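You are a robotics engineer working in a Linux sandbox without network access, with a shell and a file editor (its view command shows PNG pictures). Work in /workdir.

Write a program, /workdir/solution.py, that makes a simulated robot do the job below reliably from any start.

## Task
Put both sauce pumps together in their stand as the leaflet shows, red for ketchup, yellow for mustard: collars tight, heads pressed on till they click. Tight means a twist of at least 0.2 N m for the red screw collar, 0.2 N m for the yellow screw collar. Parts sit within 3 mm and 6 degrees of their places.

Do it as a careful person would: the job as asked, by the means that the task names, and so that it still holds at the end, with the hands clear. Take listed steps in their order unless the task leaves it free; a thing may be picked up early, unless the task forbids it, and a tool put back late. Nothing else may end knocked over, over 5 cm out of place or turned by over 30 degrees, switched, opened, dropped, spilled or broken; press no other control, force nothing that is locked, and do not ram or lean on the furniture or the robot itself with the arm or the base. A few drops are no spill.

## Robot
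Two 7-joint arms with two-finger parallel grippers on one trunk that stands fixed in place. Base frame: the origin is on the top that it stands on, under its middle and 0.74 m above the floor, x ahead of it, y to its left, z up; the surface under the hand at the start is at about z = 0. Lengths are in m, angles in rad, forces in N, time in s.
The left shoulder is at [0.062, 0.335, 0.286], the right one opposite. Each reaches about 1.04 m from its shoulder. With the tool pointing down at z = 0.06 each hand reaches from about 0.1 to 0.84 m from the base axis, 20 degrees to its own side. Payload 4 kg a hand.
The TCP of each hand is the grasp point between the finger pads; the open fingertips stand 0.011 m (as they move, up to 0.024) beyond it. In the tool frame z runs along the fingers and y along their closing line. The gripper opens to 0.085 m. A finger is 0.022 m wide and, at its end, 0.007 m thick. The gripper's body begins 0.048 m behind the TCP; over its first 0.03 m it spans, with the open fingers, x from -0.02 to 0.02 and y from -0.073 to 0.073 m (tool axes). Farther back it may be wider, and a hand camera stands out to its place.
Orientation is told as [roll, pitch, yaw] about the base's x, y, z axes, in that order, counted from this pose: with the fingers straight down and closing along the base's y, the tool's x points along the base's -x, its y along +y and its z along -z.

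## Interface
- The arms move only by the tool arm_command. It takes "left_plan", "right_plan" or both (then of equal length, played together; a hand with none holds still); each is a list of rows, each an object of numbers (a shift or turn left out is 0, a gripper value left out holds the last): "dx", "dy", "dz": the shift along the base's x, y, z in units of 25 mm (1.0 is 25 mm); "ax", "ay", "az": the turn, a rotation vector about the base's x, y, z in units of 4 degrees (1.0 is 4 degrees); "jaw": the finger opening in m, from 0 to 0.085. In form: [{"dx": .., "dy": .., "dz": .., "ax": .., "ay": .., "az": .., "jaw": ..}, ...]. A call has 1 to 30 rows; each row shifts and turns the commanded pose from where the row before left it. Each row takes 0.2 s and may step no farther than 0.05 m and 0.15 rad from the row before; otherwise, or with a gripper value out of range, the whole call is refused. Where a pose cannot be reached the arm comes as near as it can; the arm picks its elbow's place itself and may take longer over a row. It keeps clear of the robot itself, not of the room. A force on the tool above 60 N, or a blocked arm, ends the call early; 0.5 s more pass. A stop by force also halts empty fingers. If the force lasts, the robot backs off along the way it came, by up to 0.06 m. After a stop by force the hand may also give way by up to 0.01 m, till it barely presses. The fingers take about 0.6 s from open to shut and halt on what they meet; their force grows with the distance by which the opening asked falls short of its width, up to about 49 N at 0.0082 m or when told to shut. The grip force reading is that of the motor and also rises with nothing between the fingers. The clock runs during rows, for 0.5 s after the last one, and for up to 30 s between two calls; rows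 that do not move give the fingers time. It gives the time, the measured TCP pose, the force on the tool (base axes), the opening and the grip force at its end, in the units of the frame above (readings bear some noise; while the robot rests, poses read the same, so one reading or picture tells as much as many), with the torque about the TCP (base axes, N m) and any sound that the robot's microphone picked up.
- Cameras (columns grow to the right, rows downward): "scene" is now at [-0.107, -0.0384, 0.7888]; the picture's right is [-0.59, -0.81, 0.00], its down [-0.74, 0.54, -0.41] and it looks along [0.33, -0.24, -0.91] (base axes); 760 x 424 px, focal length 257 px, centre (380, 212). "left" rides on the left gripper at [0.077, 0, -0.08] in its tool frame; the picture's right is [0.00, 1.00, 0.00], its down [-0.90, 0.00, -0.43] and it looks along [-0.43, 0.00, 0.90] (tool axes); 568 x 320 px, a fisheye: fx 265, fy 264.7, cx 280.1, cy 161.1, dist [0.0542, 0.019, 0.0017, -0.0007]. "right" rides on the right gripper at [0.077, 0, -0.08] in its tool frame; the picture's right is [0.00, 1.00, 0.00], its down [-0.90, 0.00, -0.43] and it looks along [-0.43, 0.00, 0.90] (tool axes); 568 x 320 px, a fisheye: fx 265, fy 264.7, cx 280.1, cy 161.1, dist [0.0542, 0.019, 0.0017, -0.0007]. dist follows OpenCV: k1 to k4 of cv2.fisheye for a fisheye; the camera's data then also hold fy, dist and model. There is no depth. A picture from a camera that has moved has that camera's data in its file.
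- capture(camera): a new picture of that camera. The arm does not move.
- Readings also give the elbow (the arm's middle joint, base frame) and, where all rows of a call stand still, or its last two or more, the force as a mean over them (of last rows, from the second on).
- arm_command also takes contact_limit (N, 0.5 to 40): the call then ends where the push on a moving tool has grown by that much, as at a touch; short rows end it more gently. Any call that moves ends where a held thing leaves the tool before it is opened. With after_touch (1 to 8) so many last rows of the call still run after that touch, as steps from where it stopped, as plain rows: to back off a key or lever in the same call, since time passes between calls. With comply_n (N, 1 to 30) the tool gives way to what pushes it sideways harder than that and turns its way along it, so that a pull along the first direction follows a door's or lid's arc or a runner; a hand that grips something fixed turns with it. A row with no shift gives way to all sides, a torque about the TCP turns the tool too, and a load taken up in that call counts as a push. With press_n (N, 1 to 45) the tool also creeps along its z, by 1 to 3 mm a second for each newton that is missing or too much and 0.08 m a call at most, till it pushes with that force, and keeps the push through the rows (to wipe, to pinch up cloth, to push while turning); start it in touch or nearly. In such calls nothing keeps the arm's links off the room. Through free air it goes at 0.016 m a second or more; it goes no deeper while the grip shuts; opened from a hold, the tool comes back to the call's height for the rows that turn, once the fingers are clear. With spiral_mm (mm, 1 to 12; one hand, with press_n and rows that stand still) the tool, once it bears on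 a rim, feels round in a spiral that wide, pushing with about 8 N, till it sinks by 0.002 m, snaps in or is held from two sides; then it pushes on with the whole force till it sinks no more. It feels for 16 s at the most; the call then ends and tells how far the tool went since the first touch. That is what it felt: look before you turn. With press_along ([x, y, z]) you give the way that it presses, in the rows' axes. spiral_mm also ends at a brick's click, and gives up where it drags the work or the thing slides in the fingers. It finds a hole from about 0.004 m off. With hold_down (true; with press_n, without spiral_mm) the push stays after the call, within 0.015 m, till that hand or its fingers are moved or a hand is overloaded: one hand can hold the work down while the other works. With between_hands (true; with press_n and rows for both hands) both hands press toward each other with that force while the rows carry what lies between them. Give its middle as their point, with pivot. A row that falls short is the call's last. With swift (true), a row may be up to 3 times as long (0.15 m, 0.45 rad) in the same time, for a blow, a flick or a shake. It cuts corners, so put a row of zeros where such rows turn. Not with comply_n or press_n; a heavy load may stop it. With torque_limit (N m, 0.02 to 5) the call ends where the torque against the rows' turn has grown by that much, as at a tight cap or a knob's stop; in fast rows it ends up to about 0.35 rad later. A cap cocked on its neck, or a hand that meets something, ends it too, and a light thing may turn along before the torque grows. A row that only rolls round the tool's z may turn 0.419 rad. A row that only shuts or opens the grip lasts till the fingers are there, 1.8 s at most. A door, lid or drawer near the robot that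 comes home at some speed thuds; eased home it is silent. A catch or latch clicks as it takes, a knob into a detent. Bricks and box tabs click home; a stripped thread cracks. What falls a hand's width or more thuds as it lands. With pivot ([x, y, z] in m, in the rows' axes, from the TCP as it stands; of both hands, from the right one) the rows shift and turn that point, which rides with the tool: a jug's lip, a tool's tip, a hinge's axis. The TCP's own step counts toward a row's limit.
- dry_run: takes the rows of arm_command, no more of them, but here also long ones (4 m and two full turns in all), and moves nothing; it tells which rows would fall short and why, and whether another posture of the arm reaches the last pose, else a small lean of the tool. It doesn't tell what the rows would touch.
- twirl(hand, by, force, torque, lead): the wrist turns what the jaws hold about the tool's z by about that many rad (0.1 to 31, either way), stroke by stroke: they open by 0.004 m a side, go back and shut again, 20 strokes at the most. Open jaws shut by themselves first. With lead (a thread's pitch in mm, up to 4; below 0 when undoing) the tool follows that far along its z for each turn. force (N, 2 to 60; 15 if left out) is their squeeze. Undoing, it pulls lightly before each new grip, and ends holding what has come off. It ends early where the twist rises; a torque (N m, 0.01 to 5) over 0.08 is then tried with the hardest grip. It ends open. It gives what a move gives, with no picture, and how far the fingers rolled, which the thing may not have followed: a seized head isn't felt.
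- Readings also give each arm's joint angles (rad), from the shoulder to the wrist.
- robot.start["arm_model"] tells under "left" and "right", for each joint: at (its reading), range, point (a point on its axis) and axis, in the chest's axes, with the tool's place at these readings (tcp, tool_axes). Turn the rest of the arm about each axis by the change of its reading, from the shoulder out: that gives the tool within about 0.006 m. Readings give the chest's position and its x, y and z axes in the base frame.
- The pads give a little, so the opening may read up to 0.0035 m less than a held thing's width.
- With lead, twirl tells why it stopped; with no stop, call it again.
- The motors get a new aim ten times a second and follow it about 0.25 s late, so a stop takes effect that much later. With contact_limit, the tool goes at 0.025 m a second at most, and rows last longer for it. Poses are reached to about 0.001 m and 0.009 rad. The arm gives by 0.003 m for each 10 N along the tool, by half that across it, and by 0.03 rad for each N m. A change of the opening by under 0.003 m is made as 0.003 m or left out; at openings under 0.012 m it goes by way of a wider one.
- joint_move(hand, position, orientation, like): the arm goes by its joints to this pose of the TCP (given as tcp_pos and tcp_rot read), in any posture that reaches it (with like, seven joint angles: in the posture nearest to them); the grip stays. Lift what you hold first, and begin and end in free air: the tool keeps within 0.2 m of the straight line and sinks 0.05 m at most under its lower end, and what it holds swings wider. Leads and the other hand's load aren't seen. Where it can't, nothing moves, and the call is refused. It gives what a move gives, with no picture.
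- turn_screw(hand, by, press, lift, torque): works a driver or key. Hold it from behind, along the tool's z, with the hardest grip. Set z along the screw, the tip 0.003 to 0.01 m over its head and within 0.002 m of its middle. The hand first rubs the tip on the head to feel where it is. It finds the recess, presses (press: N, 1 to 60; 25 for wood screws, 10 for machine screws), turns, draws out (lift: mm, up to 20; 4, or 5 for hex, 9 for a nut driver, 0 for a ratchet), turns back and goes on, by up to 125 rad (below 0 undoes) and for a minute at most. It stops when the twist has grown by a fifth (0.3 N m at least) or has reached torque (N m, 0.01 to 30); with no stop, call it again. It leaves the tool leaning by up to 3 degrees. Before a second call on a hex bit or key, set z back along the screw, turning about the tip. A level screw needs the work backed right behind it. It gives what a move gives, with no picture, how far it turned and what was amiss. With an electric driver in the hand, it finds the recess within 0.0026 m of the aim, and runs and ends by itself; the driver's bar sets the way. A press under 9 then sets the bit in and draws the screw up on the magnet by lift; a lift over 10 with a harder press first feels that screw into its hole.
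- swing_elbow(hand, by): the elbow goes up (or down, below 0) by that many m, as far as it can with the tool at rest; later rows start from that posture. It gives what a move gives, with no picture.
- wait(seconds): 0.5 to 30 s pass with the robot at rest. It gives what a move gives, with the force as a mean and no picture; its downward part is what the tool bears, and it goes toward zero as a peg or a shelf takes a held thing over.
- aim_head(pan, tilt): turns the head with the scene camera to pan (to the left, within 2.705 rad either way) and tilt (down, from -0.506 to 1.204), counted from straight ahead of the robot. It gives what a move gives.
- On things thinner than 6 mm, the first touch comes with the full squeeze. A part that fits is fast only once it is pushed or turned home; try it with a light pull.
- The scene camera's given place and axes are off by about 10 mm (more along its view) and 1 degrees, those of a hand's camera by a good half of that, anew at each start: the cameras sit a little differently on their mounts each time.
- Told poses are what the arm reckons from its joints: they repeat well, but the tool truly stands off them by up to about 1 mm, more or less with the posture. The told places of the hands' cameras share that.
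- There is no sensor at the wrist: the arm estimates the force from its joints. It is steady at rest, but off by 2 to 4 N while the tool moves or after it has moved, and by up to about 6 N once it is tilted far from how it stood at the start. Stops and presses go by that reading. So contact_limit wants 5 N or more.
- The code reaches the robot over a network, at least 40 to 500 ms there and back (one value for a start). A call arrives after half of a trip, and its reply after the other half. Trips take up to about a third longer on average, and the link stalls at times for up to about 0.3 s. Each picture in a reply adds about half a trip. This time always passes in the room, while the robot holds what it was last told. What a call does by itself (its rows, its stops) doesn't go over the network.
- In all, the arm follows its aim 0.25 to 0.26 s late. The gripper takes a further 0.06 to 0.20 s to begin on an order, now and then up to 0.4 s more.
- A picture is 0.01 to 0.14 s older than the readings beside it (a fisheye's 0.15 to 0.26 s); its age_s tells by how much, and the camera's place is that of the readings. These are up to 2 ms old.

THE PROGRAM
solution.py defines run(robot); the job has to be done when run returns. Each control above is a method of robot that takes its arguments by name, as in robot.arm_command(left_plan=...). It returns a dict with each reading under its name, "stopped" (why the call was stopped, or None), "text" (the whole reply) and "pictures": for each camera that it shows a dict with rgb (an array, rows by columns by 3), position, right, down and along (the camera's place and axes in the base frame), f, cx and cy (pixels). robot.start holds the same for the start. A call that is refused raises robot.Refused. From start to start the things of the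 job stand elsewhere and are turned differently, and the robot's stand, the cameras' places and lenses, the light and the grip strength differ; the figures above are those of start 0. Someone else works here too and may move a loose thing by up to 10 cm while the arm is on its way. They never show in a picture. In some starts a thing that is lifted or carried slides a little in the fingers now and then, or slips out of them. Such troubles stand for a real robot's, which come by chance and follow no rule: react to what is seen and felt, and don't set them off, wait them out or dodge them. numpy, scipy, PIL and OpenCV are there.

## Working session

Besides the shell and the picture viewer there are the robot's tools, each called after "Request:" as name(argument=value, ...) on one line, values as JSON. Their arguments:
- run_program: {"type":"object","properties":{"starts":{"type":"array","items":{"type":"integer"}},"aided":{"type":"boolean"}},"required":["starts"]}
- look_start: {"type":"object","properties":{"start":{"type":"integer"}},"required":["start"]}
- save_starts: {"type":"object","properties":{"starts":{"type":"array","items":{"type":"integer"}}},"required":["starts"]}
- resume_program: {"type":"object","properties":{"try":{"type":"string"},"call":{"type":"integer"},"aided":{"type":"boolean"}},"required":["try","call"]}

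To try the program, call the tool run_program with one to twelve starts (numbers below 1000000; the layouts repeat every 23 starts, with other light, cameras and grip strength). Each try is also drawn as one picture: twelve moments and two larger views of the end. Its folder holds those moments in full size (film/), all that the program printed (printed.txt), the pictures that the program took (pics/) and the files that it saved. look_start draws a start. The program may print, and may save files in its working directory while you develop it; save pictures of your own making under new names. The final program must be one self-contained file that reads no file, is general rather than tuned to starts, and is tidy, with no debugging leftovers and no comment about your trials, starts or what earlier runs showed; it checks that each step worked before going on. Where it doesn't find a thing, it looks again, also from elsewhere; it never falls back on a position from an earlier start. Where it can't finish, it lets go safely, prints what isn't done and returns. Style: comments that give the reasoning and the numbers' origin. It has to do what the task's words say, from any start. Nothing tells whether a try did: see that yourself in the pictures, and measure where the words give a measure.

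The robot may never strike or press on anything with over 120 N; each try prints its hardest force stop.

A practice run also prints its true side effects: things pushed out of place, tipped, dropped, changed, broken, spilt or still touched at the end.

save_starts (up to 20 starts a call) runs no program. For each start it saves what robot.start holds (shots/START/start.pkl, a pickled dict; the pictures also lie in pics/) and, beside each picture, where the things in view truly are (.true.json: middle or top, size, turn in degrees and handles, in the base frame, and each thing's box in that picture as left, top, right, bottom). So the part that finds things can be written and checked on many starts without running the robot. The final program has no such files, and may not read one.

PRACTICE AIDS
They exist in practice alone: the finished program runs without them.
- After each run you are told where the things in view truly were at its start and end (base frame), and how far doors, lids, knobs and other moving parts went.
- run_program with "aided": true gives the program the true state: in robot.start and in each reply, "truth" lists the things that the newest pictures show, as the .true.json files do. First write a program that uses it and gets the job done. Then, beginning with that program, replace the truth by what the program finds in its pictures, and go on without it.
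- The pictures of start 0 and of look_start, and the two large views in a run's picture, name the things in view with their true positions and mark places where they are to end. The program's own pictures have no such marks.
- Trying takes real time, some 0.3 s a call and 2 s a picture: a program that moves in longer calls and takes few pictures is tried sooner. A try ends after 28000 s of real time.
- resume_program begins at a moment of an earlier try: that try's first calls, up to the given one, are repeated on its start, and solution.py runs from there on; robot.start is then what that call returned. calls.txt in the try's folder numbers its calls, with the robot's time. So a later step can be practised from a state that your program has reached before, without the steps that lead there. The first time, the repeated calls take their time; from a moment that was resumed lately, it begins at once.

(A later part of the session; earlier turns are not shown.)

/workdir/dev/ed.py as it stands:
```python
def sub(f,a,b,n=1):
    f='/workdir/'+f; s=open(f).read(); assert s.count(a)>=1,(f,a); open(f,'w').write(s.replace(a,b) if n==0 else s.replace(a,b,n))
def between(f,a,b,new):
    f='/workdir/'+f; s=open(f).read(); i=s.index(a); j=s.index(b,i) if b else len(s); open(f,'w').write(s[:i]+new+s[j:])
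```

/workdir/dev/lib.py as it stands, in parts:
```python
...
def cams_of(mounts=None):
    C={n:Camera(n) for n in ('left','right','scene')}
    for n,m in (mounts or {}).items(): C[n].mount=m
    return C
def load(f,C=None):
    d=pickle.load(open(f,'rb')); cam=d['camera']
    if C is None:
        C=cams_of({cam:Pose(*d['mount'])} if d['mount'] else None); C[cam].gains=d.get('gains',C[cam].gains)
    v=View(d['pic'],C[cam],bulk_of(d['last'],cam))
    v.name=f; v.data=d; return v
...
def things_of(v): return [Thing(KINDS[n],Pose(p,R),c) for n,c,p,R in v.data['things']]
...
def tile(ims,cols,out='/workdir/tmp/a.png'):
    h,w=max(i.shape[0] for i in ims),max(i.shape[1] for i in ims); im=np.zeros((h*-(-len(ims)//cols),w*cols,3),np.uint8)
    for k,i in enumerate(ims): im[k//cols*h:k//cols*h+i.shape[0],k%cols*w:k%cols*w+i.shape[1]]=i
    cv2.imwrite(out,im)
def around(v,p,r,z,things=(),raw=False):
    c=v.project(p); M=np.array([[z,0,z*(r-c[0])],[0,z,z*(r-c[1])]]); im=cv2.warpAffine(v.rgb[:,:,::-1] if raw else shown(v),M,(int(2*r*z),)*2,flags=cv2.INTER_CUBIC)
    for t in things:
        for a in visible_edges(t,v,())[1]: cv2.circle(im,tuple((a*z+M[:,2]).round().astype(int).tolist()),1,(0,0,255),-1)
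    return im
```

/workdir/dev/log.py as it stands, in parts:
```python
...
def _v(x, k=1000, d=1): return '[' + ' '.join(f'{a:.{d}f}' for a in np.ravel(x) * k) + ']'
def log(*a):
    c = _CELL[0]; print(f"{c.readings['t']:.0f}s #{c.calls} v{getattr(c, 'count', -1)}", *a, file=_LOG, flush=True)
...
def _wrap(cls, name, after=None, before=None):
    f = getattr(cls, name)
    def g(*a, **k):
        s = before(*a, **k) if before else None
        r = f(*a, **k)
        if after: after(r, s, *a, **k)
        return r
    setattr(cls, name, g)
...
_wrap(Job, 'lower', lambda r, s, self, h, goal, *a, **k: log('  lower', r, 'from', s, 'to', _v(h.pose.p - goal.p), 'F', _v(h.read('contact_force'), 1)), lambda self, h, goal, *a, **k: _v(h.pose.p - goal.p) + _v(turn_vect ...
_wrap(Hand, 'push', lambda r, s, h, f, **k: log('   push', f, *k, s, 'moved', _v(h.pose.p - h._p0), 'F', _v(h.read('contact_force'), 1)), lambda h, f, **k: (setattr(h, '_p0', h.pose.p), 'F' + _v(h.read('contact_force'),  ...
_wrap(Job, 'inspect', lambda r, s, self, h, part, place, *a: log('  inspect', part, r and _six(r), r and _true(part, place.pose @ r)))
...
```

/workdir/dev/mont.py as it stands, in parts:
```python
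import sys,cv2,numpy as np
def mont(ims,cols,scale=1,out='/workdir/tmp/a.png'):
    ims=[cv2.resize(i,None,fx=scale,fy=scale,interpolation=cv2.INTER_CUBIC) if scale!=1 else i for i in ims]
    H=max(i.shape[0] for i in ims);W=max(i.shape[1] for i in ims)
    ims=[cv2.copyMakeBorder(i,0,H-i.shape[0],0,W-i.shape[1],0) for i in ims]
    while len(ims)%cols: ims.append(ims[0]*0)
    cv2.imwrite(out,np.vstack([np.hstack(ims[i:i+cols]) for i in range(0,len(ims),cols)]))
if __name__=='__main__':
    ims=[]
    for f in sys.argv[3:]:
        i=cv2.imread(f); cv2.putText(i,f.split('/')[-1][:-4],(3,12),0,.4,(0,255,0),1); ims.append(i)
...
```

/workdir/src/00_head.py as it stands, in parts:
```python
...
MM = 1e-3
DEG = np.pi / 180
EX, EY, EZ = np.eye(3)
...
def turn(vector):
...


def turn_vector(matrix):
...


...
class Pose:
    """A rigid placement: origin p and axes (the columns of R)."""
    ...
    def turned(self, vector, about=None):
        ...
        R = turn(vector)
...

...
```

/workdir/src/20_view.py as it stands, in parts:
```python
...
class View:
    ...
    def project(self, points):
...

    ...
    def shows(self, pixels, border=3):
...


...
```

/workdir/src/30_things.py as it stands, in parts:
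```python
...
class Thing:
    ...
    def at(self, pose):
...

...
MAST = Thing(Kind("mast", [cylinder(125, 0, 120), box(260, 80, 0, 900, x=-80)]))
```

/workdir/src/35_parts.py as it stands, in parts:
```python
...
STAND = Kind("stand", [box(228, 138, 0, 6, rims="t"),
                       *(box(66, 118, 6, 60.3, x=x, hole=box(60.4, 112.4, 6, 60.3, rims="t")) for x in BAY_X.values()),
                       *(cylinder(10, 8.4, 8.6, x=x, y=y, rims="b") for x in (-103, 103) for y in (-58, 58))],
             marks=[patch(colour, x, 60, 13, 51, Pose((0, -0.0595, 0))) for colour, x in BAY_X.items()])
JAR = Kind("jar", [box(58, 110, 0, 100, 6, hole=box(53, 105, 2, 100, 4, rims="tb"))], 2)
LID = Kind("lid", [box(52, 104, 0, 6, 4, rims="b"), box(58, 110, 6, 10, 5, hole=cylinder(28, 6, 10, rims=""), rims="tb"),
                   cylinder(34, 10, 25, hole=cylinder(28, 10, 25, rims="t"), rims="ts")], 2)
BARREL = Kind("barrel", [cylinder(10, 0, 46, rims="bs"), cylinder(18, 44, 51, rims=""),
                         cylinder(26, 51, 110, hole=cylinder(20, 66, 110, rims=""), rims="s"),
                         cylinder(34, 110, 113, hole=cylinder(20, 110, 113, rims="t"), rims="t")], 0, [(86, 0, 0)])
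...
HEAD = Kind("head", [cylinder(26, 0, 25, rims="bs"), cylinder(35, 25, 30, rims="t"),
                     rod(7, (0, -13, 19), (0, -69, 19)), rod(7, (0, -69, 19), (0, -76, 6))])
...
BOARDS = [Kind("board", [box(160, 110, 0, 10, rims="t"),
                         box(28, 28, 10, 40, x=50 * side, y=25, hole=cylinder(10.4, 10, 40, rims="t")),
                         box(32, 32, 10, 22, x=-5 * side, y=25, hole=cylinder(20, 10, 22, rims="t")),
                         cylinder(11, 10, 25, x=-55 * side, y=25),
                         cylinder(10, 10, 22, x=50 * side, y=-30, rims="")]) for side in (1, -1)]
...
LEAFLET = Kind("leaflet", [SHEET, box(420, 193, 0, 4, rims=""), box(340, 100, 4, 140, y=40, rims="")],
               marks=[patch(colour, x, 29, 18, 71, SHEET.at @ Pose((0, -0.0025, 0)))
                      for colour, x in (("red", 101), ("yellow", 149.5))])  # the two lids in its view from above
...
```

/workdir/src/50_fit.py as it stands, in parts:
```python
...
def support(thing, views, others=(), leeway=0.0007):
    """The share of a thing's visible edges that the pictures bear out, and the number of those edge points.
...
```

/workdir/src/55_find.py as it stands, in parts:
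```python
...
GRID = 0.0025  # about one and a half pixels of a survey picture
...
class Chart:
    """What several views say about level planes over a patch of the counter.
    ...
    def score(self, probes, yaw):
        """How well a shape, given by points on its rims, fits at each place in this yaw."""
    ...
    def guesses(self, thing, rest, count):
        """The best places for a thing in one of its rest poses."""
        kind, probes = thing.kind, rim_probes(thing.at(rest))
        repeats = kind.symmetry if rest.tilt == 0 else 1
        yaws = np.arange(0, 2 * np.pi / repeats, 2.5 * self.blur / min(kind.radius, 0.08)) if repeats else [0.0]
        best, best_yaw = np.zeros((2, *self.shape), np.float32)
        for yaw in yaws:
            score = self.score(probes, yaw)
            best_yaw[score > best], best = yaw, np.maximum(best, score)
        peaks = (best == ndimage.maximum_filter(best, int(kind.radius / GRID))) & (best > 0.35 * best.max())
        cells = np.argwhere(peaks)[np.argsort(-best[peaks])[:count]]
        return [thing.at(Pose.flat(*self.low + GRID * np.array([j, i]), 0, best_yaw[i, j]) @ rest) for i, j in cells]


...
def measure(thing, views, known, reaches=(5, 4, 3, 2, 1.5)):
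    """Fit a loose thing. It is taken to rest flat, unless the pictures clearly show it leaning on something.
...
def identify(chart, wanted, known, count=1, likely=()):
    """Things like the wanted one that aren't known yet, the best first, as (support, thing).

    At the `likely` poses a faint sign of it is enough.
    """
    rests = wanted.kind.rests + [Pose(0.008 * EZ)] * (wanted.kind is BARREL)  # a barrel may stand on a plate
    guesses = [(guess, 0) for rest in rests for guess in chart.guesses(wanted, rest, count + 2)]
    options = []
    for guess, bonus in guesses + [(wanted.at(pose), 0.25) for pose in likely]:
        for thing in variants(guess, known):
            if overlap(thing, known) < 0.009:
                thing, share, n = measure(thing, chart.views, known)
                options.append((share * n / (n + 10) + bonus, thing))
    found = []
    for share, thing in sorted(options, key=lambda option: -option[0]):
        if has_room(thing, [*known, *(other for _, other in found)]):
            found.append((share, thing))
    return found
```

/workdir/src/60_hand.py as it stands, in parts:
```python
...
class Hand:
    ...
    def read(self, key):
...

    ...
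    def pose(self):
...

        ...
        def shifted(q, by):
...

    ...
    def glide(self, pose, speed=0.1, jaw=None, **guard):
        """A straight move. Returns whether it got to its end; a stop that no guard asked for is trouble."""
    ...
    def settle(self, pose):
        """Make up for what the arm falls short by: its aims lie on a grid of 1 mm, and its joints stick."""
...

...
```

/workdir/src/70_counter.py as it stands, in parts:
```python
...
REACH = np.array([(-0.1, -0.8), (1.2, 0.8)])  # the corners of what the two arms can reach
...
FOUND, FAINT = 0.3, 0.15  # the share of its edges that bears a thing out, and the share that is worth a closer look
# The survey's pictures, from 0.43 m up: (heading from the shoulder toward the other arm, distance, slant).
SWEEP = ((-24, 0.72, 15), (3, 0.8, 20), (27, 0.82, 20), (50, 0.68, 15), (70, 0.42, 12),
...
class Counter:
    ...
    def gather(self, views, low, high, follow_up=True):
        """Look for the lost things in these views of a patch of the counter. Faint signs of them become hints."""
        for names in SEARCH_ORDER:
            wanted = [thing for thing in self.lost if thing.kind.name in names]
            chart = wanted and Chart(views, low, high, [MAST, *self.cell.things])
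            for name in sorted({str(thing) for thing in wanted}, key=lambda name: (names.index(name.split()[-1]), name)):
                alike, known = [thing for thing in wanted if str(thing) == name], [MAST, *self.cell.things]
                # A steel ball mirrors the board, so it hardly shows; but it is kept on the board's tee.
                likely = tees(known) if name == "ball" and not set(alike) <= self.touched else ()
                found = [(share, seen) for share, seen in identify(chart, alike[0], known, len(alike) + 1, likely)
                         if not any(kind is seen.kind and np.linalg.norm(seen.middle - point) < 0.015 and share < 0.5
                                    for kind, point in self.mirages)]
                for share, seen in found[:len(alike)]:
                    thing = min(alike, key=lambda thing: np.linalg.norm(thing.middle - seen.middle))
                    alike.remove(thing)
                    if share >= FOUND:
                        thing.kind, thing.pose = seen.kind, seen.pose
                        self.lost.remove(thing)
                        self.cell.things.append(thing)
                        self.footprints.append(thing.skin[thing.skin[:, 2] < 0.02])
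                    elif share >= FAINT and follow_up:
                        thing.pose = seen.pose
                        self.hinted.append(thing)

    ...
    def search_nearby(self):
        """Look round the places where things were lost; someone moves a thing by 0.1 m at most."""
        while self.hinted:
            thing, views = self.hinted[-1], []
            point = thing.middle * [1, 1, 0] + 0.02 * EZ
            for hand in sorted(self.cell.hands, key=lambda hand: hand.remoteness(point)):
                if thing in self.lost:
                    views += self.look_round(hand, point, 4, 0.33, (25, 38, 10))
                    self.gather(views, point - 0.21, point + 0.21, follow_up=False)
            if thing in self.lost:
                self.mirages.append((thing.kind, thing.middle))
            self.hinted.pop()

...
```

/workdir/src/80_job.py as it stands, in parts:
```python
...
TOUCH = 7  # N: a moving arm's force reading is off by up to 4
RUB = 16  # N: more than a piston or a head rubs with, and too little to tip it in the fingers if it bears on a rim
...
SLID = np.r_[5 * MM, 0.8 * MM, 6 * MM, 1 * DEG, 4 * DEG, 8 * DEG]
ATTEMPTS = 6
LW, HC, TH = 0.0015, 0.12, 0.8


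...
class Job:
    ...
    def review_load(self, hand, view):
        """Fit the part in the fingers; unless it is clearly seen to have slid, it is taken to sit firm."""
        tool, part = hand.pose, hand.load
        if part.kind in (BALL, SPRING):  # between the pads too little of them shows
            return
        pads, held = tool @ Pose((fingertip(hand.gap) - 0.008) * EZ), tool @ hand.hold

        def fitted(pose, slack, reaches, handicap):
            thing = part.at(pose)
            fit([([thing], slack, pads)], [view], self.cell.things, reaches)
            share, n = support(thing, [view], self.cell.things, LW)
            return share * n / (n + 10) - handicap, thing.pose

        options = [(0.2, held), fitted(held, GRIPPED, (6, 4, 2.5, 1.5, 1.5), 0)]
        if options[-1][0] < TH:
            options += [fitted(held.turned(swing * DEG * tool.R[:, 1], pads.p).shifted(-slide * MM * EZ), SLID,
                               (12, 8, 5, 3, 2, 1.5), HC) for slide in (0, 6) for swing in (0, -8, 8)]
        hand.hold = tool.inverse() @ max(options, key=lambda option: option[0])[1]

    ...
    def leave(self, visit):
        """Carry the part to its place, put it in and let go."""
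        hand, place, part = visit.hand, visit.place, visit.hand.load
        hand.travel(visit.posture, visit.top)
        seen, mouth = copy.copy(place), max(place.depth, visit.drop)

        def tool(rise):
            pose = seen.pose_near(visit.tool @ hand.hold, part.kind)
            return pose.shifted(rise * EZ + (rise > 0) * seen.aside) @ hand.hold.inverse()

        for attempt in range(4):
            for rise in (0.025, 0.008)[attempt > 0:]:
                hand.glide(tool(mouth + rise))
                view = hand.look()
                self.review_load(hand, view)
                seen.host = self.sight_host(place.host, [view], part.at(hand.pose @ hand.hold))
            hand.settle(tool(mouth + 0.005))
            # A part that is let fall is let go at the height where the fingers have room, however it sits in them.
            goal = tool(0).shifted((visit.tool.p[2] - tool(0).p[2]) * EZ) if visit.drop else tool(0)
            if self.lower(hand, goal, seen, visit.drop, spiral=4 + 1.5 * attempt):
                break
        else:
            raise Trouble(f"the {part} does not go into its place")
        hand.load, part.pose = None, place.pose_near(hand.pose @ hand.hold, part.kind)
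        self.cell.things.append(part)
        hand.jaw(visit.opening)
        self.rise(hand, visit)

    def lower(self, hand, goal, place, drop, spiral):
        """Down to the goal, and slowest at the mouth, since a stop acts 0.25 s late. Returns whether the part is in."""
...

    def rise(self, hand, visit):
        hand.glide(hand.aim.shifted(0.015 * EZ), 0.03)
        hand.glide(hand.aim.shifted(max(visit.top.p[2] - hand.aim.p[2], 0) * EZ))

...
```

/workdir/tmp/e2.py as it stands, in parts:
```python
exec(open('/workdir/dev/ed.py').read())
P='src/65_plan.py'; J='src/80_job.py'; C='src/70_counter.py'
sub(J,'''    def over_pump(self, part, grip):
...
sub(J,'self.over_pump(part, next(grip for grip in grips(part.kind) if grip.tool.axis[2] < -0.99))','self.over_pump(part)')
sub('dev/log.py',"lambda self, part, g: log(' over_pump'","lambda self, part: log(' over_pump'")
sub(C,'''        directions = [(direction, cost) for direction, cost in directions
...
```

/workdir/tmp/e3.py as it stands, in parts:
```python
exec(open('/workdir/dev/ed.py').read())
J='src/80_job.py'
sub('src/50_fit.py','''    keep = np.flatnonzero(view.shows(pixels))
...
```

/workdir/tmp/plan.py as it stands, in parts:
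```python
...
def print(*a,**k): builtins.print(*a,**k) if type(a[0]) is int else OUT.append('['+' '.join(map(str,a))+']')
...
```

```bash
cd /workdir && cat src/40_arm.py | sed -n 1,144p; python - <<'E'
import pickle,numpy as np
ST=pickle.load(open('tmp/stands.pkl','rb'))
for L in sorted(ST): p,R=ST[L]; print(L,np.round(p[:2],2),round(np.degrees(np.arctan2(R[1,0],R[0,0]))),end=' | ')
E
```

```text
# ---------------------------------------------------------------- the arm's kinematics and bulk

OPEN = 0.085
CAMERA = Pose((0.077, 0, -0.08), orthonormal(np.transpose([[0, 1, 0], [-0.9, 0, -0.43], [-0.43, 0, 0.9]])))
UPPER_ARM_AND_FOREARM = 0.735  # shoulder to wrist, from the arm model
WRIST_TO_TCP = 0.31
LIMIT_MARGIN = 0.15  # nearer a joint limit the robot swings its elbow to escape it


def fingertip(gap):
    """How far the tips stand beyond the TCP. The fingers ride on 57.5 mm links: 11 mm open, 24 mm shut."""
    return 0.0112 + np.sqrt(0.0575 ** 2 - (gap / 2 - 0.0057) ** 2) - 0.044


@functools.lru_cache(maxsize=None)
def gripper_balls(gap_mm):
    """The gripper with its cameras as spheres: rows of x, y, z, radius in the tool frame."""
    y, tip = gap_mm / 2, fingertip(gap_mm * MM) / MM
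    knuckle, driver = (y + 25, tip - 52), (52 + 0.12 * gap_mm, -70 - 0.2 * gap_mm)
    links = [((-7, 0, 7), (y + 4, tip - 4), (y + 4, tip - 35), 4),  # pad
             ((-4, 4), (y + 9, tip - 11), (y + 10, tip - 35), 5),  # its backing
             ((-6, 6), (y + 10, tip - 45), knuckle, 9),
             ((-5, 5), knuckle, driver, 10),
             ((-12, 12), (y + 11, tip - 52), (15, -82), 8)]
    balls = [(x, side * along[0], along[1], radius)
             for xs, a, b, radius in links for x in xs for side in (-1, 1)
             for along in np.linspace(a, b, int(np.hypot(*np.subtract(a, b)) / radius / 1.3) + 2)]
    balls += [(0, side * 18, -73, 26) for side in (-1, 1)]  # palm
    balls += [(0, 0, z, 41) for z in (-105, -130, -160, -190)]
    balls += [(85, 0, -97, 30), (55, 0, -115, 25)]  # the hand camera and its bracket
    balls += [(55, y, -165, 26) for y in (-28, 0, 28)]  # the wrist's own camera housing
    return np.array(balls) * MM


def gripper(gap):
    return gripper_balls(round(min(gap, OPEN) / MM))


class Arm:
    """Kinematics from the model that the robot tells at the start. All calls take batches of postures."""

    def __init__(self, start, name):
        model = start["arm_model"][name]
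        chest = Pose(start["chest position"], orthonormal(np.transpose(start["chest axes"])))
        self.zero = np.array(model["at"])
        self.low, self.high = np.transpose(model["range"]) + [[LIMIT_MARGIN], [-LIMIT_MARGIN]]
        self.points, self.axes = chest(model["point"]), unit(model["axis"]) @ chest.R.T
        self.tool = chest @ Pose(model["tcp"], orthonormal(np.transpose(model["tool_axes"])))
        self.shoulder = np.append(self.points[0, :2], self.points[1, 2])
        # Random postures, looked up by where they put the wrist and the tool, seed the solver.
        library = np.random.default_rng(0).uniform(self.low, self.high, (120000, 7))
        p, R, joints, _ = self.forward(library)
        usable = (joints[:, 3, 2] > joints[:, [1, 5], 2].mean(1)) & (R[:, 2, 2] < 0.4) & (p[:, 2] < 0.6)
        self.library = library[usable]
        self.index = cKDTree(self._key(p[usable], R[usable]))

    @staticmethod
    def _key(p, R):
        return np.hstack([p - WRIST_TO_TCP * R[:, :, 2], 0.25 * R[:, :, 2], 0.08 * R[:, :, 0]])

    def forward(self, q):
        """The TCP's position and axes, and a point on each joint with the joint's axis."""
        q = np.atleast_2d(q) - self.zero
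        R, shift = np.tile(np.eye(3), (len(q), 1, 1)), np.zeros((len(q), 3))
        points, axes = np.empty((2, len(q), 7, 3))
        for i, (point, axis) in enumerate(zip(self.points, self.axes)):
            points[:, i], axes[:, i] = R @ point + shift, R @ axis
            cross, angle = np.cross(np.eye(3), axis), q[:, i, None, None]
            R = R @ (np.eye(3) + np.sin(angle) * cross + (1 - np.cos(angle)) * (cross @ cross))
            shift = points[:, i] - R @ point
        return R @ self.tool.p + shift, R @ self.tool.R, points, axes

    def pose(self, q):
        p, R, _, _ = self.forward(q)
        return Pose(p[0], R[0])

    def link_balls(self, q):
        """Spheres along the links from the shoulder to the gripper, as (postures, spheres, 4)."""
        _, _, joints, _ = self.forward(q)
        centres = [joints[:, a] + share * (joints[:, b] - joints[:, a])
                   for a, b, n in ((1, 3, 9), (3, 5, 7), (5, 6, 4)) for share in np.arange(n) / n]
        radii = np.repeat([0.065, 0.055, 0.05], [10, 7, 3])  # the joints' housings bulge sideways
        return np.dstack([np.stack(centres, 1), np.tile(radii, (len(joints), 1))])

    def solve(self, p, R, q, rounds, near=None):
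        """Damped least squares. With `near`, the spare freedom lifts the elbow and stays near that posture."""
        for k in range(rounds + 1):
            p1, R1, points, axes = self.forward(q)
            error = np.hstack([p - p1, 0.3 * turn_vector(R @ R1.transpose(0, 2, 1))])
            if k == rounds:
                return q, np.linalg.norm(error, axis=1)
            jacobian = np.dstack([np.cross(axes, p1[:, None] - points), 0.3 * axes])
            inverse = jacobian @ np.linalg.inv(jacobian.transpose(0, 2, 1) @ jacobian + 1e-4 * np.eye(6))
            step = (inverse @ error[..., None])[..., 0]
            if near is not None and k < rounds - 5:
                wish = 0.1 * (near - q).clip(-1, 1)
                wish[:, :3] += 4 * np.cross(axes[:, :3], points[:, 3:4] - points[:, :3])[..., 2]
                wish += 2 * ((self.low + 0.25 - q).clip(0) - (q - self.high + 0.25).clip(0))
                step += wish - (inverse @ (jacobian.transpose(0, 2, 1) @ wish[..., None]))[..., 0]
            step *= np.minimum(1, 0.4 / np.abs(step).max(1).clip(1e-9))[:, None]
            q = (q + step).clip(self.low, self.high)

    def spans(self, pose):
        """A quick test that rules out poses beyond the arm's length."""
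        return np.linalg.norm(pose.p - WRIST_TO_TCP * pose.axis - self.shoulder) < UPPER_ARM_AND_FOREARM - 0.003

    def postures(self, poses, near, seeds=10):
        """For each pose its postures as (cost, joint angles), the best first."""
        if not poses:
            return []
        p, R = np.array([pose.p for pose in poses]), np.array([pose.R for pose in poses])
        q = self.library[self.index.query(self._key(p, R), seeds)[1]]
        q[:, 0] = near
        q, error = self.solve(p.repeat(seeds, 0), R.repeat(seeds, 0), q.reshape(-1, 7), 24, near)
        _, _, joints, _ = self.forward(q)
        # The cost is about the seconds of travel, with more for a low elbow and for cramped joints.
        reach = unit(joints[:, 5] - self.shoulder)
        elbow = joints[:, 3] - self.shoulder
        sideways = 1 - unit(elbow - reach * (elbow * reach).sum(1)[:, None])[:, 2]
        cramped = (0.2 - np.minimum(q - self.low, self.high - q)).clip(0).sum(1)
        cost = 2 * np.abs(q - near).max(1) + 0.5 * np.abs(q - near).sum(1) + 6 * sideways + 20 * cramped
        cost[error > 3e-4] = np.inf
        found = []
        for costs, angles in zip(cost.reshape(-1, seeds), q.reshape(-1, seeds, 7)):
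            found.append([])
            for i in np.argsort(costs)[:np.isfinite(costs).sum()]:
                if all(np.abs(angles[i] - other).max() > 0.3 for _, other in found[-1]):
                    found[-1].append((costs[i], angles[i]))
        return found

    def follow(self, q, poses):
        """The postures that straight rows through these poses lead to; None where they would fall short."""
        path = [q]
        for pose in poses:
            start = self.pose(path[-1])
            n = int(np.dot(start.apart(pose), (1 / 0.02, 1 / 0.1))) + 1
            for between in (start.towards(pose, (k + 1) / n) for k in range(n)):
                q, error = self.solve(between.p[None], between.R[None], path[-1][None], 3)
                if error[0] > 1e-3 or np.abs(q[0] - path[-1]).max() > 0.35:
                    return None
                path.append(q[0])
0 [ 0.55 -0.15] 0 | 1 [ 0.5  -0.07] 135 | 2 [ 0.5  -0.07] 135 | 3 [0.45 0.05] 90 | 4 [ 0.5  -0.07] 135 | 5 [ 0.5  -0.07] 135 | 6 [ 0.5  -0.07] 135 | 7 [ 0.5  -0.07] 135 | 8 [0.55 0.15] -180 | 9 [ 0.5  -0.07] 135 | 10 [ 0.5  -0.07] 135 | 11 [ 0.5  -0.07] 135 | 12 [ 0.45 -0.05] 90 | 13 [ 0.45 -0.15] 0 | 14 [0.43 0.  ] 135 | 15 [ 0.5  -0.07] 135 | 16 [ 0.5  -0.07] 135 | 17 [ 0.5  -0.07] 135 | 18 [ 0.5  -0.07] 135 | 19 [ 0.5  -0.07] 135 | 20 [0.55 0.15] 180 | 21 [ 0.5  -0.07] 135 | 22 [ 0.5  -0.07] 135 | 
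```

```bash
cd /workdir
python - <<'E'
exec(open('dev/ed.py').read())
f='src/80_job.py'
sub(f,"""LW, HC, TH = 0.0015, 0.12, 0.8
""","")
sub(f,"""            share, n = support(thing, [view], self.cell.things, LW)
""","""            share, n = support(thing, [view], self.cell.things, 0.0015)  # so near, a camera's own error shows
""")
sub(f,"""        if options[-1][0] < TH:
            options += [fitted(held.turned(swing * DEG * tool.R[:, 1], pads.p).shifted(-slide * MM * EZ), SLID,
                               (12, 8, 5, 3, 2, 1.5), HC) for slide in (0, 6) for swing in (0, -8, 8)]
""","""        if options[-1][0] < 0.8:  # a looser fit always finds more edges, so it has to win by a margin
            options += [fitted(held.turned(swing * DEG * tool.R[:, 1], pads.p).shifted(-slide * MM * EZ), SLID,
                               (12, 8, 5, 3, 2, 1.5), 0.12) for slide in (0, 6) for swing in (0, -8, 8)]
""")
sub(f,"""            hand.settle(tool(mouth + 0.005))
            # A part that is let fall is let go at the height where the fingers have room, however it sits in them.
            goal = tool(0).shifted((visit.tool.p[2] - tool(0).p[2]) * EZ) if visit.drop else tool(0)
            if self.lower(hand, goal, seen, visit.drop, spiral=4 + 1.5 * attempt):
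                break
""","""            # A part that is let fall is let go at the height where the fingers have room, however it sits in them.
            goal = tool(0).shifted((visit.tool.p[2] - tool(0).p[2]) * EZ) if visit.drop else tool(0)
            if place.host.kind is STAND:
                went_in = self.tip_in(hand, goal, place.depth)
            else:
                hand.settle(tool(mouth + 0.005))
                went_in = self.lower(hand, goal, seen, visit.drop, spiral=4 + 1.5 * attempt)
            if went_in:
                break
""")
sub(f,"""    def rise(self, hand, visit):
""",'''    def tip_in(self, hand, goal, depth):
        """A jar has 1.2 mm of play in its bay, and swings in the fingers if it meets the rim.

        So one corner goes in first, well clear of the walls, and these then guide it. Returns whether it is in.
        """
        jar = goal @ hand.hold
        side, end = np.copysign(1, (hand.arm.shoulder - jar.p) @ jar.R[:, :2])  # the tool tips toward its shoulder
        corner = jar((side * 0.029, end * 0.055, depth))

        def tool(across, along, down, roll, pitch):
            """Shifted toward the corner's two walls, in mm, and tipped about that corner, in degrees."""
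            tipped = goal.shifted(depth * EZ).turned(jar.R @ [-end * pitch, side * roll, 0] * DEG, corner)
            return tipped.shifted(jar.R @ [side * across, end * along, -down] * MM)

        hand.settle(tool(-3, -3, -5, 6, 3))  # the other corners are then 6 mm higher
        way = [(tool(-3, -3, 3.5, 6, 3), 0.004, TOUCH),
               *((tool(*stage), 0.01, RUB) for stage in ((-3, 2, 3.5, 6, 3), (-3, 1.5, 4, 6, 0), (2, 1.5, 4, 6, 0),
                                                         (1.5, 1.5, 4.5, 0, 0), (0.5, 0.5, 12, 0, 0))),
               (goal, 0.025, RUB)]
        all(hand.glide(pose, speed, contact_limit=limit) for pose, speed, limit in way)
        return hand.pose.p[2] - goal.p[2] < depth / 2  # from there it slides home by its own weight

    def rise(self, hand, visit):
''')
sub('dev/log.py',"_wrap(Hand, 'push'","_wrap(Job, 'tip_in', lambda r, s, self, h, goal, *a, **k: log('  tip_in', r, 'to', _v(h.pose.p - goal.p), _v(turn_vector(h.pose.R @ goal.R.T), 1 / DEG), 'F', _v(h.read('contact_force'), 1), 'M', _v(h.read('moment'), 1, 2)))\n_wrap(Hand, 'push'")
E
grep -h "jar" runs/018_*/log.txt | grep -c leave; for r in runs/018_*; do echo $r $(grep -n "=====" $r/log.txt | sed -n 1,3p | cut -d: -f2 | cut -d' ' -f1,2); done
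```

```text
60
runs/018_start101 189s #82 308s #151 396s #194
runs/018_start102 175s #82 382s #195 447s #232
runs/018_start104 165s #82 180s #92 314s #171
runs/018_start105 172s #82 290s #129 350s #169
runs/018_start107 180s #82 201s #92 292s #142
runs/018_start108 170s #82 234s #121 334s #170
runs/018_start110 194s #82 314s #149 392s #188
runs/018_start112 230s #103 367s #156 474s #226
runs/018_start114 182s #82 450s #197 460s #203
runs/018_start92 163s #82 231s #125 503s #239
runs/018_start93 160s #82 486s #198 592s #247
runs/018_start97 162s #82 253s #131 359s #184
```

```bash
cd /workdir && python - <<'E'
exec(open('dev/ed.py').read())
sub('src/80_job.py',"""        all(hand.glide(pose, speed, contact_limit=limit) for pose, speed, limit in way)
""","""        for pose, speed, limit in way:
            if not hand.glide(pose, speed, contact_limit=limit):
                break
""")
E
cat > tmp/bar.py <<'E'
exec(open('dev/lib.py').read())
def case(run,idx,last):
    fs=sorted(glob.glob(f'runs/{run}/v???.pkl')); C=cams_of()
    for f in fs[:last+1]:
        d=pickle.load(open(f,'rb')); C[d['camera']].mount=Pose(*d['mount']); C[d['camera']].gains=d['gains']
    vs=[load(fs[i],C) for i in idx]; return vs,load(fs[last],C)
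CASES={}
vs,l=case('018_start102',range(79,87),86); p=np.array([.8,-.344,0]); CASES['102']=(vs,p-.21,p+.21,[MAST]+[t for t in things_of(vs[0]) if t.kind is not BARREL or t.pose.p[0]<.7],np.array([.833,-.534,.015]))
vs,l=case('018_start105',range(0,16),30); K=[t for t in things_of(l) if t.kind in (LEAFLET,STAND,*BOARDS,JAR,LID,HEAD)]
for t in K:
    if t.kind in BOARDS and support(Thing(BOARDS[1],t.pose,'blue'),vs)[0]>support(t,vs)[0]: t.kind=BOARDS[1]
CASES['105']=(vs,*REACH,[MAST]+K,np.array([.287,-.085,.023]))
if __name__=='__main__':
  for n,(vs,lo,hi,known,true) in CASES.items():
    ch=Chart(vs,lo,hi,known); f=identify(ch,Thing(BARREL),known,4)
    print(n,[f'{s:.2f} {np.round(t.middle*1000).astype(int)} t{t.pose.tilt/DEG:.0f} d{np.linalg.norm(t.middle-true)*1000:.0f}' for s,t in f[:6]])
    ims=[]
    for v in sorted([v for v in vs if v.shows(v.project(true[None]),5)[0]],key=lambda v:np.linalg.norm(v.pose.p-true))[:4]: ims.append(around(v,true,50,3,[t for s,t in f[:6] if np.linalg.norm(t.middle-true)<.06]))
    tile(ims,4,f'tmp/b{n}.png')
  cv2.imwrite('tmp/a.png',np.vstack([cv2.imread(f'tmp/b{n}.png') for n in CASES]))
E
python tmp/bar.py
```

```text
102 ['0.22 [ 812 -533   13] t86 d21', '0.19 [ 688 -181   17] t95 d382', '0.13 [ 934 -189   13] t86 d359', '0.10 [ 951 -493   13] t86 d125', '0.09 [ 647 -307   23] t86 d293', '0.09 [ 646 -213   67] t0 d375']
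105 ['0.58 [539 -19  57] t0 d262', '0.32 [1099  177   13] t86 d854', '0.32 [1100 -184   13] t86 d819', '0.32 [1099   44   13] t86 d822', '0.17 [ 35 -93  56] t0 d254', '0.17 [ 69 -81  56] t0 d221']
```

View /workdir/tmp/a.png

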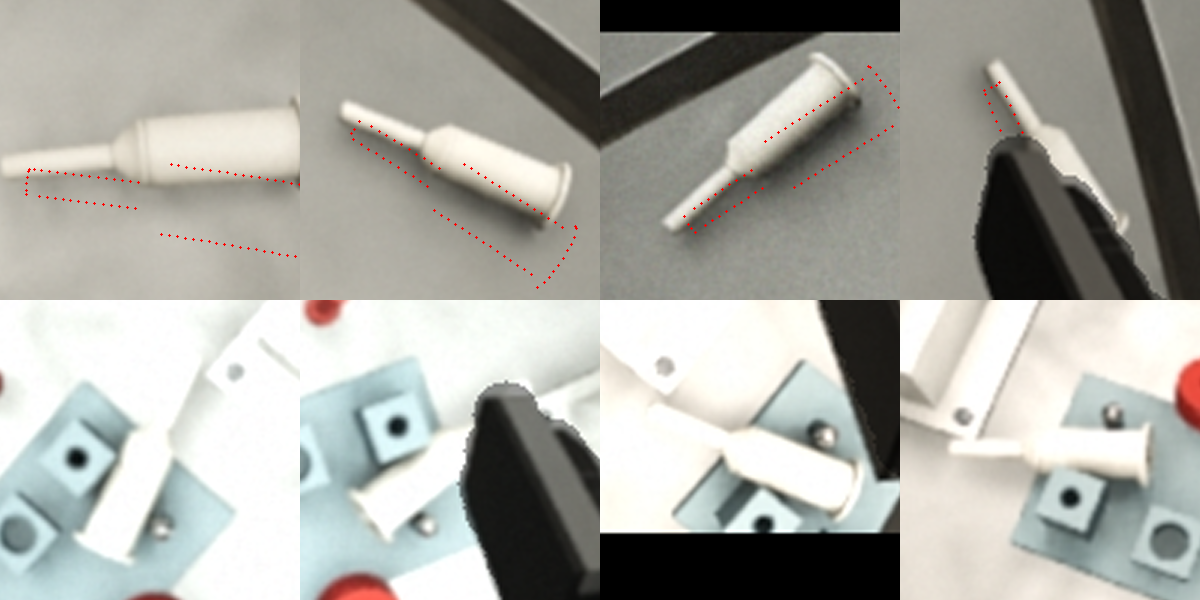

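```bash
cd /workdir && grep -H "slipped\|left the tool" runs/01[678]_*/log.txt | cut -c1-150; cat tmp/slides.py | head -30; python tmp/slides.py 2>&1 | tail -30
```

```text
runs/016_start60/log.txt:260s #135 v34     arm_command {} STOP stopped in row 6 (right hand): the held thing left the tool; the commanded pose is now 
runs/016_start60/log.txt:260s #135 v34 TROUBLE the jar slipped out of the fingers
runs/017_start72/log.txt:1117s #667 v138     joint_move {'hand': 'right'} STOP stopped (right hand): the held thing left the tool HEARD None [-0.4 -2.
runs/017_start72/log.txt:1117s #667 v138 TROUBLE the red plunger slipped out of the fingers
runs/018_start101/log.txt:433s #219 v49     arm_command {} STOP d): the held thing left the tool HEARD None [-0.1 0.8 0.7]
runs/018_start101/log.txt:433s #219 v49 TROUBLE the jar slipped out of the fingers
runs/018_start101/log.txt:434s #220 v49     arm_command {} STOP d): the held thing left the tool HEARD None [0.2 -1.6 1.2]
runs/018_start101/log.txt:434s #220 v49 TROUBLE the left arm was stopped: stopped in row 1 (right hand): the held thing left the tool; the commanded p
runs/018_start101/log.txt:549s #287 v64     arm_command {} STOP d): the held thing left the tool HEARD None [0.8 1.6 -2.3]
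runs/018_start101/log.txt:549s #287 v64 TROUBLE the red lid slipped out of the fingers
runs/018_start114/log.txt:839s #387 v73     arm_command {} STOP d): the held thing left the tool HEARD None [-0.5 0.2 -1.0]
runs/018_start114/log.txt:839s #387 v73 TROUBLE the red lid slipped out of the fingers
exec(open('dev/lib.py').read())
import re
tot=0
for f in sorted(glob.glob('runs/01[78]_*/log.txt')):
    lines=open(f).read().split('\n'); d=f[:-7]; cur=None; rows=[]
    def flush():
        global tot
        if len(rows)>1 and cur not in('ball','spring'):
            tot+=1
            tr=np.array([r[1] for r in rows]); es=np.array([r[2] for r in rows])
            if np.abs(tr-tr[0]).max()>1.9 or np.abs(es-tr).max()>2.4:
                print(d[5:8],d[14:-1],cur,rows[0][0],' | '.join(f'{" ".join(f"{x:.0f}" for x in r[1]-tr[0])} t{r[3]} e{np.linalg.norm(r[2]-r[1]):.0f}' for r in rows[1:5]))
    for i,l in enumerate(lines):
        if ' take ' in l: flush(); rows=[]; cur=l.split(' take ')[1].split(' [')[0].split()[-2]
        m=re.search(r' v(\d+)   (review|load) ',l)
        if not m or cur is None or m[2]=='review' and (cur not in l or rows and rows[-1][4]): continue
        D=pickle.load(open(d+f'v{int(m[1]):03d}.pkl','rb')); T=tool_of(D['last'],D['camera'])
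        e=re.search(r'err\[(.*?)\] tilt (\S+)',l)
        if not e: continue
        err=np.array(e[1].split(),float)
        c=[t for t in D['truth'] if t['name'].endswith(cur)]
        if not c: continue
        c=min(c,key=lambda t:np.linalg.norm(t['centre']-T.p)); tc=T.local(c['centre'])*1000
        row=(m[1],tc,tc+err@T.R,e[2],m[2]=='load')
        rows=[row] if m[2]=='review' else rows+[row]
    flush()
print(tot,'carries')
017 80 plunger 108 1 0 -1 t0.2/1 e1 | 0 1 2 t0.3/0 e3 | -0 1 2 t0.2/0 e3
018 101 jar 56 0 1 5 t0.2/0 e1 | 1 0 4 t0.2/0 e2 | 0 0 5 t0.2/0 e1
018 101 head 184 -1 1 -0 t2.3/0 e2 | -2 1 -1 t0.5/2 e2 | -2 0 -1 t0.3/3 e2
018 102 plunger 32 -0 1 0 t9.2/0 e6 | -1 1 -0 t0.1/9 e6 | -0 1 -0 t0.1/9 e6
018 102 jar 38 -0 0 0 t0.6/0 e0 | 0 -0 1 t0.2/0 e1 | 1 1 -0 t0.2/0 e2 | 5 1 0 t10.7/11 e1
018 104 jar 34 0 -1 1 t0.2/0 e1 | 0 -0 0 t0.1/0 e1 | 1 -1 1 t0.9/0 e0 | -1 -1 -4 t8.1/8 e1
018 107 jar 40 -0 -0 0 t0.1/0 e1 | -1 -1 3 t0.4/1 e1 | -1 -1 3 t0.0/0 e1
018 107 head 183 -1 1 0 t4.0/0 e7 | -1 0 0 t0.5/4 e8 | -1 -0 0 t0.1/5 e8
018 108 jar 34 -0 -0 -0 t0.5/0 e1 | -0 -0 -1 t0.5/0 e1 | -0 -1 0 t0.2/1 e1 | 3 -1 -2 t5.1/6 e1
018 108 lid 43 0 1 0 t0.2/0 e0 | -4 1 1 t2.5/3 e2 | -4 0 1 t0.3/1 e1
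018 108 head 156 0 -0 -0 t3.2/0 e6 | -0 0 0 t0.3/3 e5 | 1 1 0 t0.4/3 e6
018 110 jar 32 0 1 0 t0.2/0 e1 | 2 1 1 t0.4/0 e3 | 2 1 -0 t0.3/0 e3
018 110 lid 48 0 1 1 t0.4/0 e2 | 4 1 3 t2.6/2 e2 | 4 0 2 t0.4/1 e1
018 110 lid 56 1 0 0 t0.3/0 e2 | -1 -2 0 t0.2/1 e3 | -0 -2 0 t0.2/1 e3
018 110 collar 148 -1 1 0 t0.1/0 e2 | -0 1 -0 t0.2/0 e1 | 1 1 -1 t0.2/0 e2
018 110 head 161 0 0 -0 t0.2/0 e1 | 0 2 0 t2.0/0 e2 | -0 2 -1 t0.2/2 e2
018 114 jar 32 1 1 0 t0.5/0 e1 | 1 1 1 t0.5/0 e1 | 1 2 1 t4.0/1 e3 | -2 2 -1 t6.8/10 e4
018 114 jar 44 -0 1 -0 t2.7/0 e3 | 0 1 0 t0.1/2 e3 | 1 0 0 t0.1/2 e3 | -3 1 -2 t9.1/9 e1
018 114 jar 53 5 1 17 t6.2/1 e4 | 5 0 17 t5.7/5 e2 | 6 1 17 t0.1/0 e2
018 114 plunger 150 -2 0 -0 t0.4/0 e1 | -2 -0 -1 t0.2/0 e1 | -2 0 -1 t0.3/1 e1
018 92 jar 34 0 -0 1 t5.0/0 e4 | -1 -1 1 t0.3/5 e4 | -0 -0 1 t0.8/5 e4 | 2 -1 2 t1.3/9 e9
018 92 lid 71 -2 1 0 t0.7/0 e2 | -0 2 -0 t0.2/1 e0 | -1 3 -0 t0.3/1 e1
018 93 barrel 26 0 0 0 t0.6/0 e1 | 0 1 1 t0.7/0 e1 | 1 1 0 t0.4/1 e1 | -1 3 -4 t2.4/2 e3
018 93 jar 33 -1 -1 1 t0.3/0 e2 | -1 -1 1 t0.3/0 e2 | -2 -0 1 t0.1/0 e2 | 3 -1 -2 t6.7/10 e7
018 93 jar 44 1 -0 -0 t0.3/0 e1 | -0 -1 0 t0.4/0 e0 | 0 -1 -0 t0.2/1 e1 | 4 0 -2 t9.6/9 e2
018 93 barrel 91 2 -1 1 t87.9/85 e1 | 2 -1 1 t4.0/3 e4 | 1 -1 1 t0.3/1 e4
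018 93 plunger 133 -1 0 0 t94.3/94 e2 | -2 -1 -1 t0.7/0 e2 | -2 -0 0 t3.2/0 e5
018 97 jar 34 0 0 0 t0.4/0 e1 | -0 0 0 t0.5/0 e1 | 1 1 1 t0.9/0 e1 | -3 1 -7 t11.1/11 e3
018 97 plunger 122 1 0 0 t0.2/0 e1 | 1 0 -0 t0.1/1 e1 | 0 -0 -0 t0.2/0 e1 | 1 0 -1 t1.3/2 e9
203 carries
```

```bash
cd /workdir && python - <<'E'
exec(open('dev/ed.py').read())
f='src/55_find.py'
sub(f,"""            score = self.score(probes, yaw)
""","""            score = self.score(probes, yaw)
            if rest.tilt > 1:  # a long edge, such as the counter's, suits a lying thing all along its length
                length = (turn(yaw * EZ) @ rest.axis * kind.height / GRID)[1::-1].astype(int)
                score -= sum(np.roll(score, way * length, (0, 1)) for way in (-1, 1)).clip(0) / 2
""")
sub(f,"""    rests = wanted.kind.rests + [Pose(0.008 * EZ)] * (wanted.kind is BARREL)  # a barrel may stand on a plate
""","""    rests = wanted.kind.rests
    if wanted.kind in (BARREL, JAR):  # on a plate; a colour shows at any height, but edges only at their own
        rests = rests + [rest.shifted(0.009 * EZ) for rest in rests]
""")
sub('src/35_parts.py',"""4, rims="tb"))], 2)
""","""4, rims="tb"))], 2,
           [(0, 90, 0), (90, 0, 0)])
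""")
sub('src/70_counter.py',"point - 0.21, point + 0.21","point - 0.3, point + 0.3")
sub('tmp/bar.py',"p-.21,p+.21","p-.3,p+.3")
E
time python tmp/bar.py
```

```text
102 ['0.53 [ 835 -530   13] t86 d5', '0.38 [ 557 -165   19] t92 d461', '0.30 [1022 -457   13] t86 d204', '0.24 [ 956 -591   13] t86 d135', '0.22 [1038 -475   13] t86 d213', '0.15 [ 873 -563   13] t86 d50']
105 ['0.58 [539 -19  57] t0 d262', '0.53 [291 -84  23] t86 d4', '0.31 [ -13 -108   13] t86 d301', '0.22 [843 -43  13] t86 d558', '0.17 [ 69 -81  56] t0 d221', '0.14 [722 -67  19] t86 d435']
real	0m19.420s
user	0m19.119s
sys	0m0.507s
```

View /workdir/tmp/a.png

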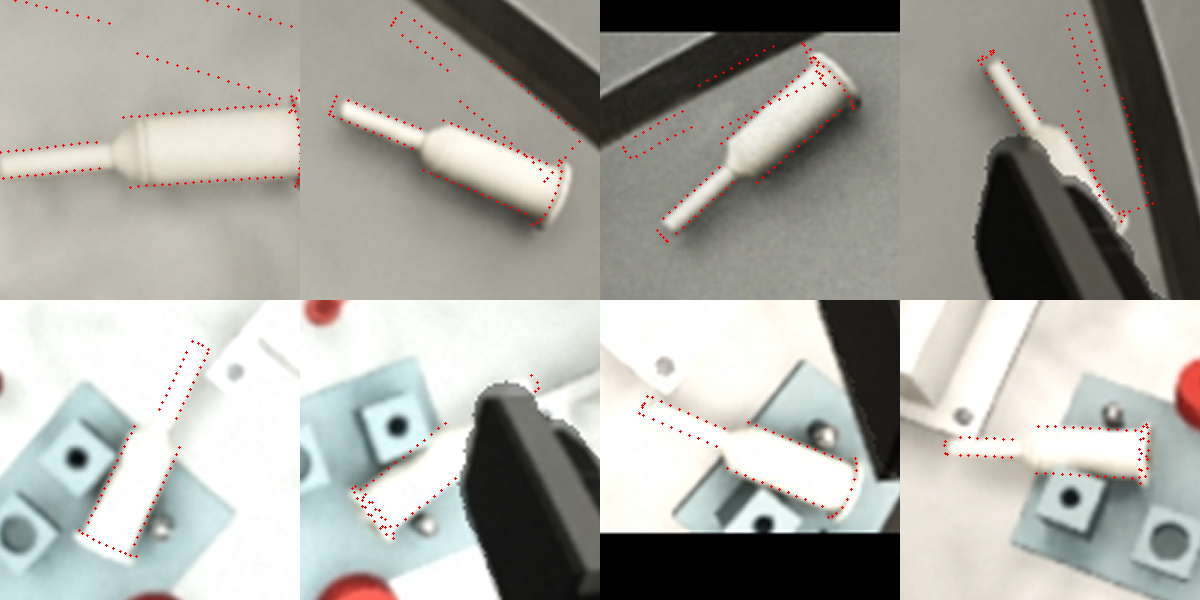

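```bash
cd /workdir && cat dev/par.sh; time dev/par.sh tmp/det.py 2>&1 | sort -n | sed 's/ lea [0-9]*\(\/[0-9]*\)\?//; s/ lid [0-9/]*//g; s/ hea [0-9/]*//g; s/ col [0-9/]*//g'
```

```text
#!/bin/bash
# usage: par.sh script  -> runs layouts split over two processes
export OMP_NUM_THREADS=1 OPENBLAS_NUM_THREADS=1
A=${2:-"range(23)"}
timeout 570 python3 $1 "list($A)[0::2]" > tmp/o1 2>&1 & timeout 570 python3 $1 "list($A)[1::2]" > tmp/o2 2>&1; wait; cat tmp/o1 tmp/o2 | sort -n -s -k1,1
0 !(10,0v0)/5 sta 76 boa 89 86 jar 82 77/35 bar 81 72/25 plu 78 plu 80/2 spr 68 51/24 50s
1  sta 65/9 boa 89 85 jar 70 69/21 bar 70 68/39 plu 69 plu 73/10 spr 51 43/12 47s
2  sta 72 boa 86 79 jar 71 69/26 bar 70 63/33 plu 66 plu 71/14 spr 38 32/13 39s
3  sta 75 boa 90 89 jar 80 78/36 bar 79 76/20 plu 80 plu 82 spr 53 52/15 43s
4  sta 77 boa 87 81 jar 77 73/30 bar 83 76/18 plu 75 plu 76/0 spr 40 39/11 41s
5  sta 71 boa 87 82 jar 72 70/25 bar 82 79/36 plu 68 plu 72/15 spr 39 35/13 48s
6  sta 73/10 boa 83 82 jar 77 71/27 bar 80 72/36 plu 66 plu 78/15 spr 45 45/13 44s
7  sta 69 boa 81 80 jar 76 72/25 bar 71 69/30 plu 60 plu 76/15 spr 41 33/18 48s
8  sta 71 boa 86 80 jar 66 46/29 bar 76 75/21 plu 66 plu 62 spr 42 41/9 41s
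9  sta 65 boa 82 79 jar 65 64/29 bar 76 63/34 plu 67 plu 72/13 spr 45 31/10 48s
10  sta 67/7 boa 88 84 jar 76 73/25 bar 78 73/14 plu 57 plu 76 spr 48 39/12 51s
11  sta 72 boa 89 79 jar 75 74/31 bar 76 76/35 plu 68 plu 72/16 spr 46 32/15 39s
12  sta 67 boa 82 81 jar 66 60/32 bar 78 71/27 plu 71 plu 83 spr 57 42/14 38s
13  sta 70 boa 81 76 jar 73 68/32 bar 66 56/23 plu 75 plu 71 spr 45 32/13 42s
14  sta 68 boa 83 81 jar 78 76/26 bar 82 75/20 plu 68 plu 77/16 spr 43 42/13 46s
15  sta 67 boa 87 82 jar 73 69/24 bar 74 68/36 plu 68 plu 74/13 spr 38 33/13 38s
16  sta 67/7 boa 87 80 jar 61 55/25 bar 75 73/22 plu 65 plu 73/13 spr 45 26/11 43s
17  sta 77 boa 88 85 jar 80 80/31 bar 77 76/36 plu 73 plu 79/14 spr 38 34/13 37s
18  sta 73 boa 87 81 jar 79 78/25 bar 80 74/37 plu 73 plu 78/16 spr 48 38/11 27s
19  sta 68 boa 81 80 jar 72 61/29 bar 79 78/31 plu 69 plu 72/17 spr 37 32/17 28s
20  sta 77 boa 88 83 jar 83 71/35 bar 88 78/27 plu 74 plu 79 spr 46 42/25 30s
21  sta 69/6 boa 85 80 jar 71 66/26 bar 73 68/39 plu 66 plu 77/15 spr 43 36/17 27s
22  sta 66 boa 83 74 jar 76 75/26 bar 74 73/29 plu 67/2 plu 77 spr 43 41/10 28s
real	8m1.110s
user	15m20.705s
sys	0m1.764s
```

```bash
cd /workdir && python - <<'E'
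exec(open('dev/ed.py').read())
f='src/70_counter.py'
sub(f,"""                    if share >= FOUND:
""","""                    if share >= (SURE if seen.kind in (JAR, BARREL) else FOUND):
""")
sub(f,"""# The survey's pictures""","""SURE = 0.43  # for a long white thing, a third of which any straight edge bears out
# The survey's pictures""")
E
cat > tmp/bar2.py <<'E'
__name__='x'
exec(open('tmp/bar.py').read())
for rims in ('t','tb'):
  BARREL.solids[3].rims=rims
  for n,(vs,lo,hi,known,true) in CASES.items():
    if rims=='t': CASES[n]+=(identify(Chart(vs,true-.15,true+.15,known),Thing(BARREL),known,1)[0][1],) if 0 else (); T=globals().setdefault('TT',{}); T[n]=identify(Chart(vs,true-.15,true+.15,known),Thing(BARREL),known,1)[0][1]
    t=TT[n]; out=[]
    for s in (-6,-3,0,3,6,9):
        x,sh,k=measure(t.at(t.pose.shifted(s*MM*t.pose.axis)),vs,known); out.append(f'{(x.middle-t.middle)@t.pose.axis/MM:.1f}:{sh:.2f}')
    print(rims,n,out,'true',np.round((true-t.middle)@t.pose.axis/MM,1))
E
python tmp/bar2.py
```

```text
t 102 ['-0.2:0.55', '0.1:0.55', '2.7:0.60', '5.6:0.65', '5.6:0.64', '5.7:0.64'] true 5.1
t 105 ['0.1:0.54', '1.0:0.57', '2.5:0.59', '3.9:0.60', '4.2:0.61', '4.4:0.60'] true 4.0
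tb 102 ['0.1:0.51', '0.7:0.52', '2.8:0.58', '5.5:0.64', '5.7:0.63', '7.7:0.58'] true 5.1
tb 105 ['0.3:0.52', '0.9:0.52', '2.2:0.57', '4.2:0.57', '5.0:0.56', '5.7:0.57'] true 4.0
```

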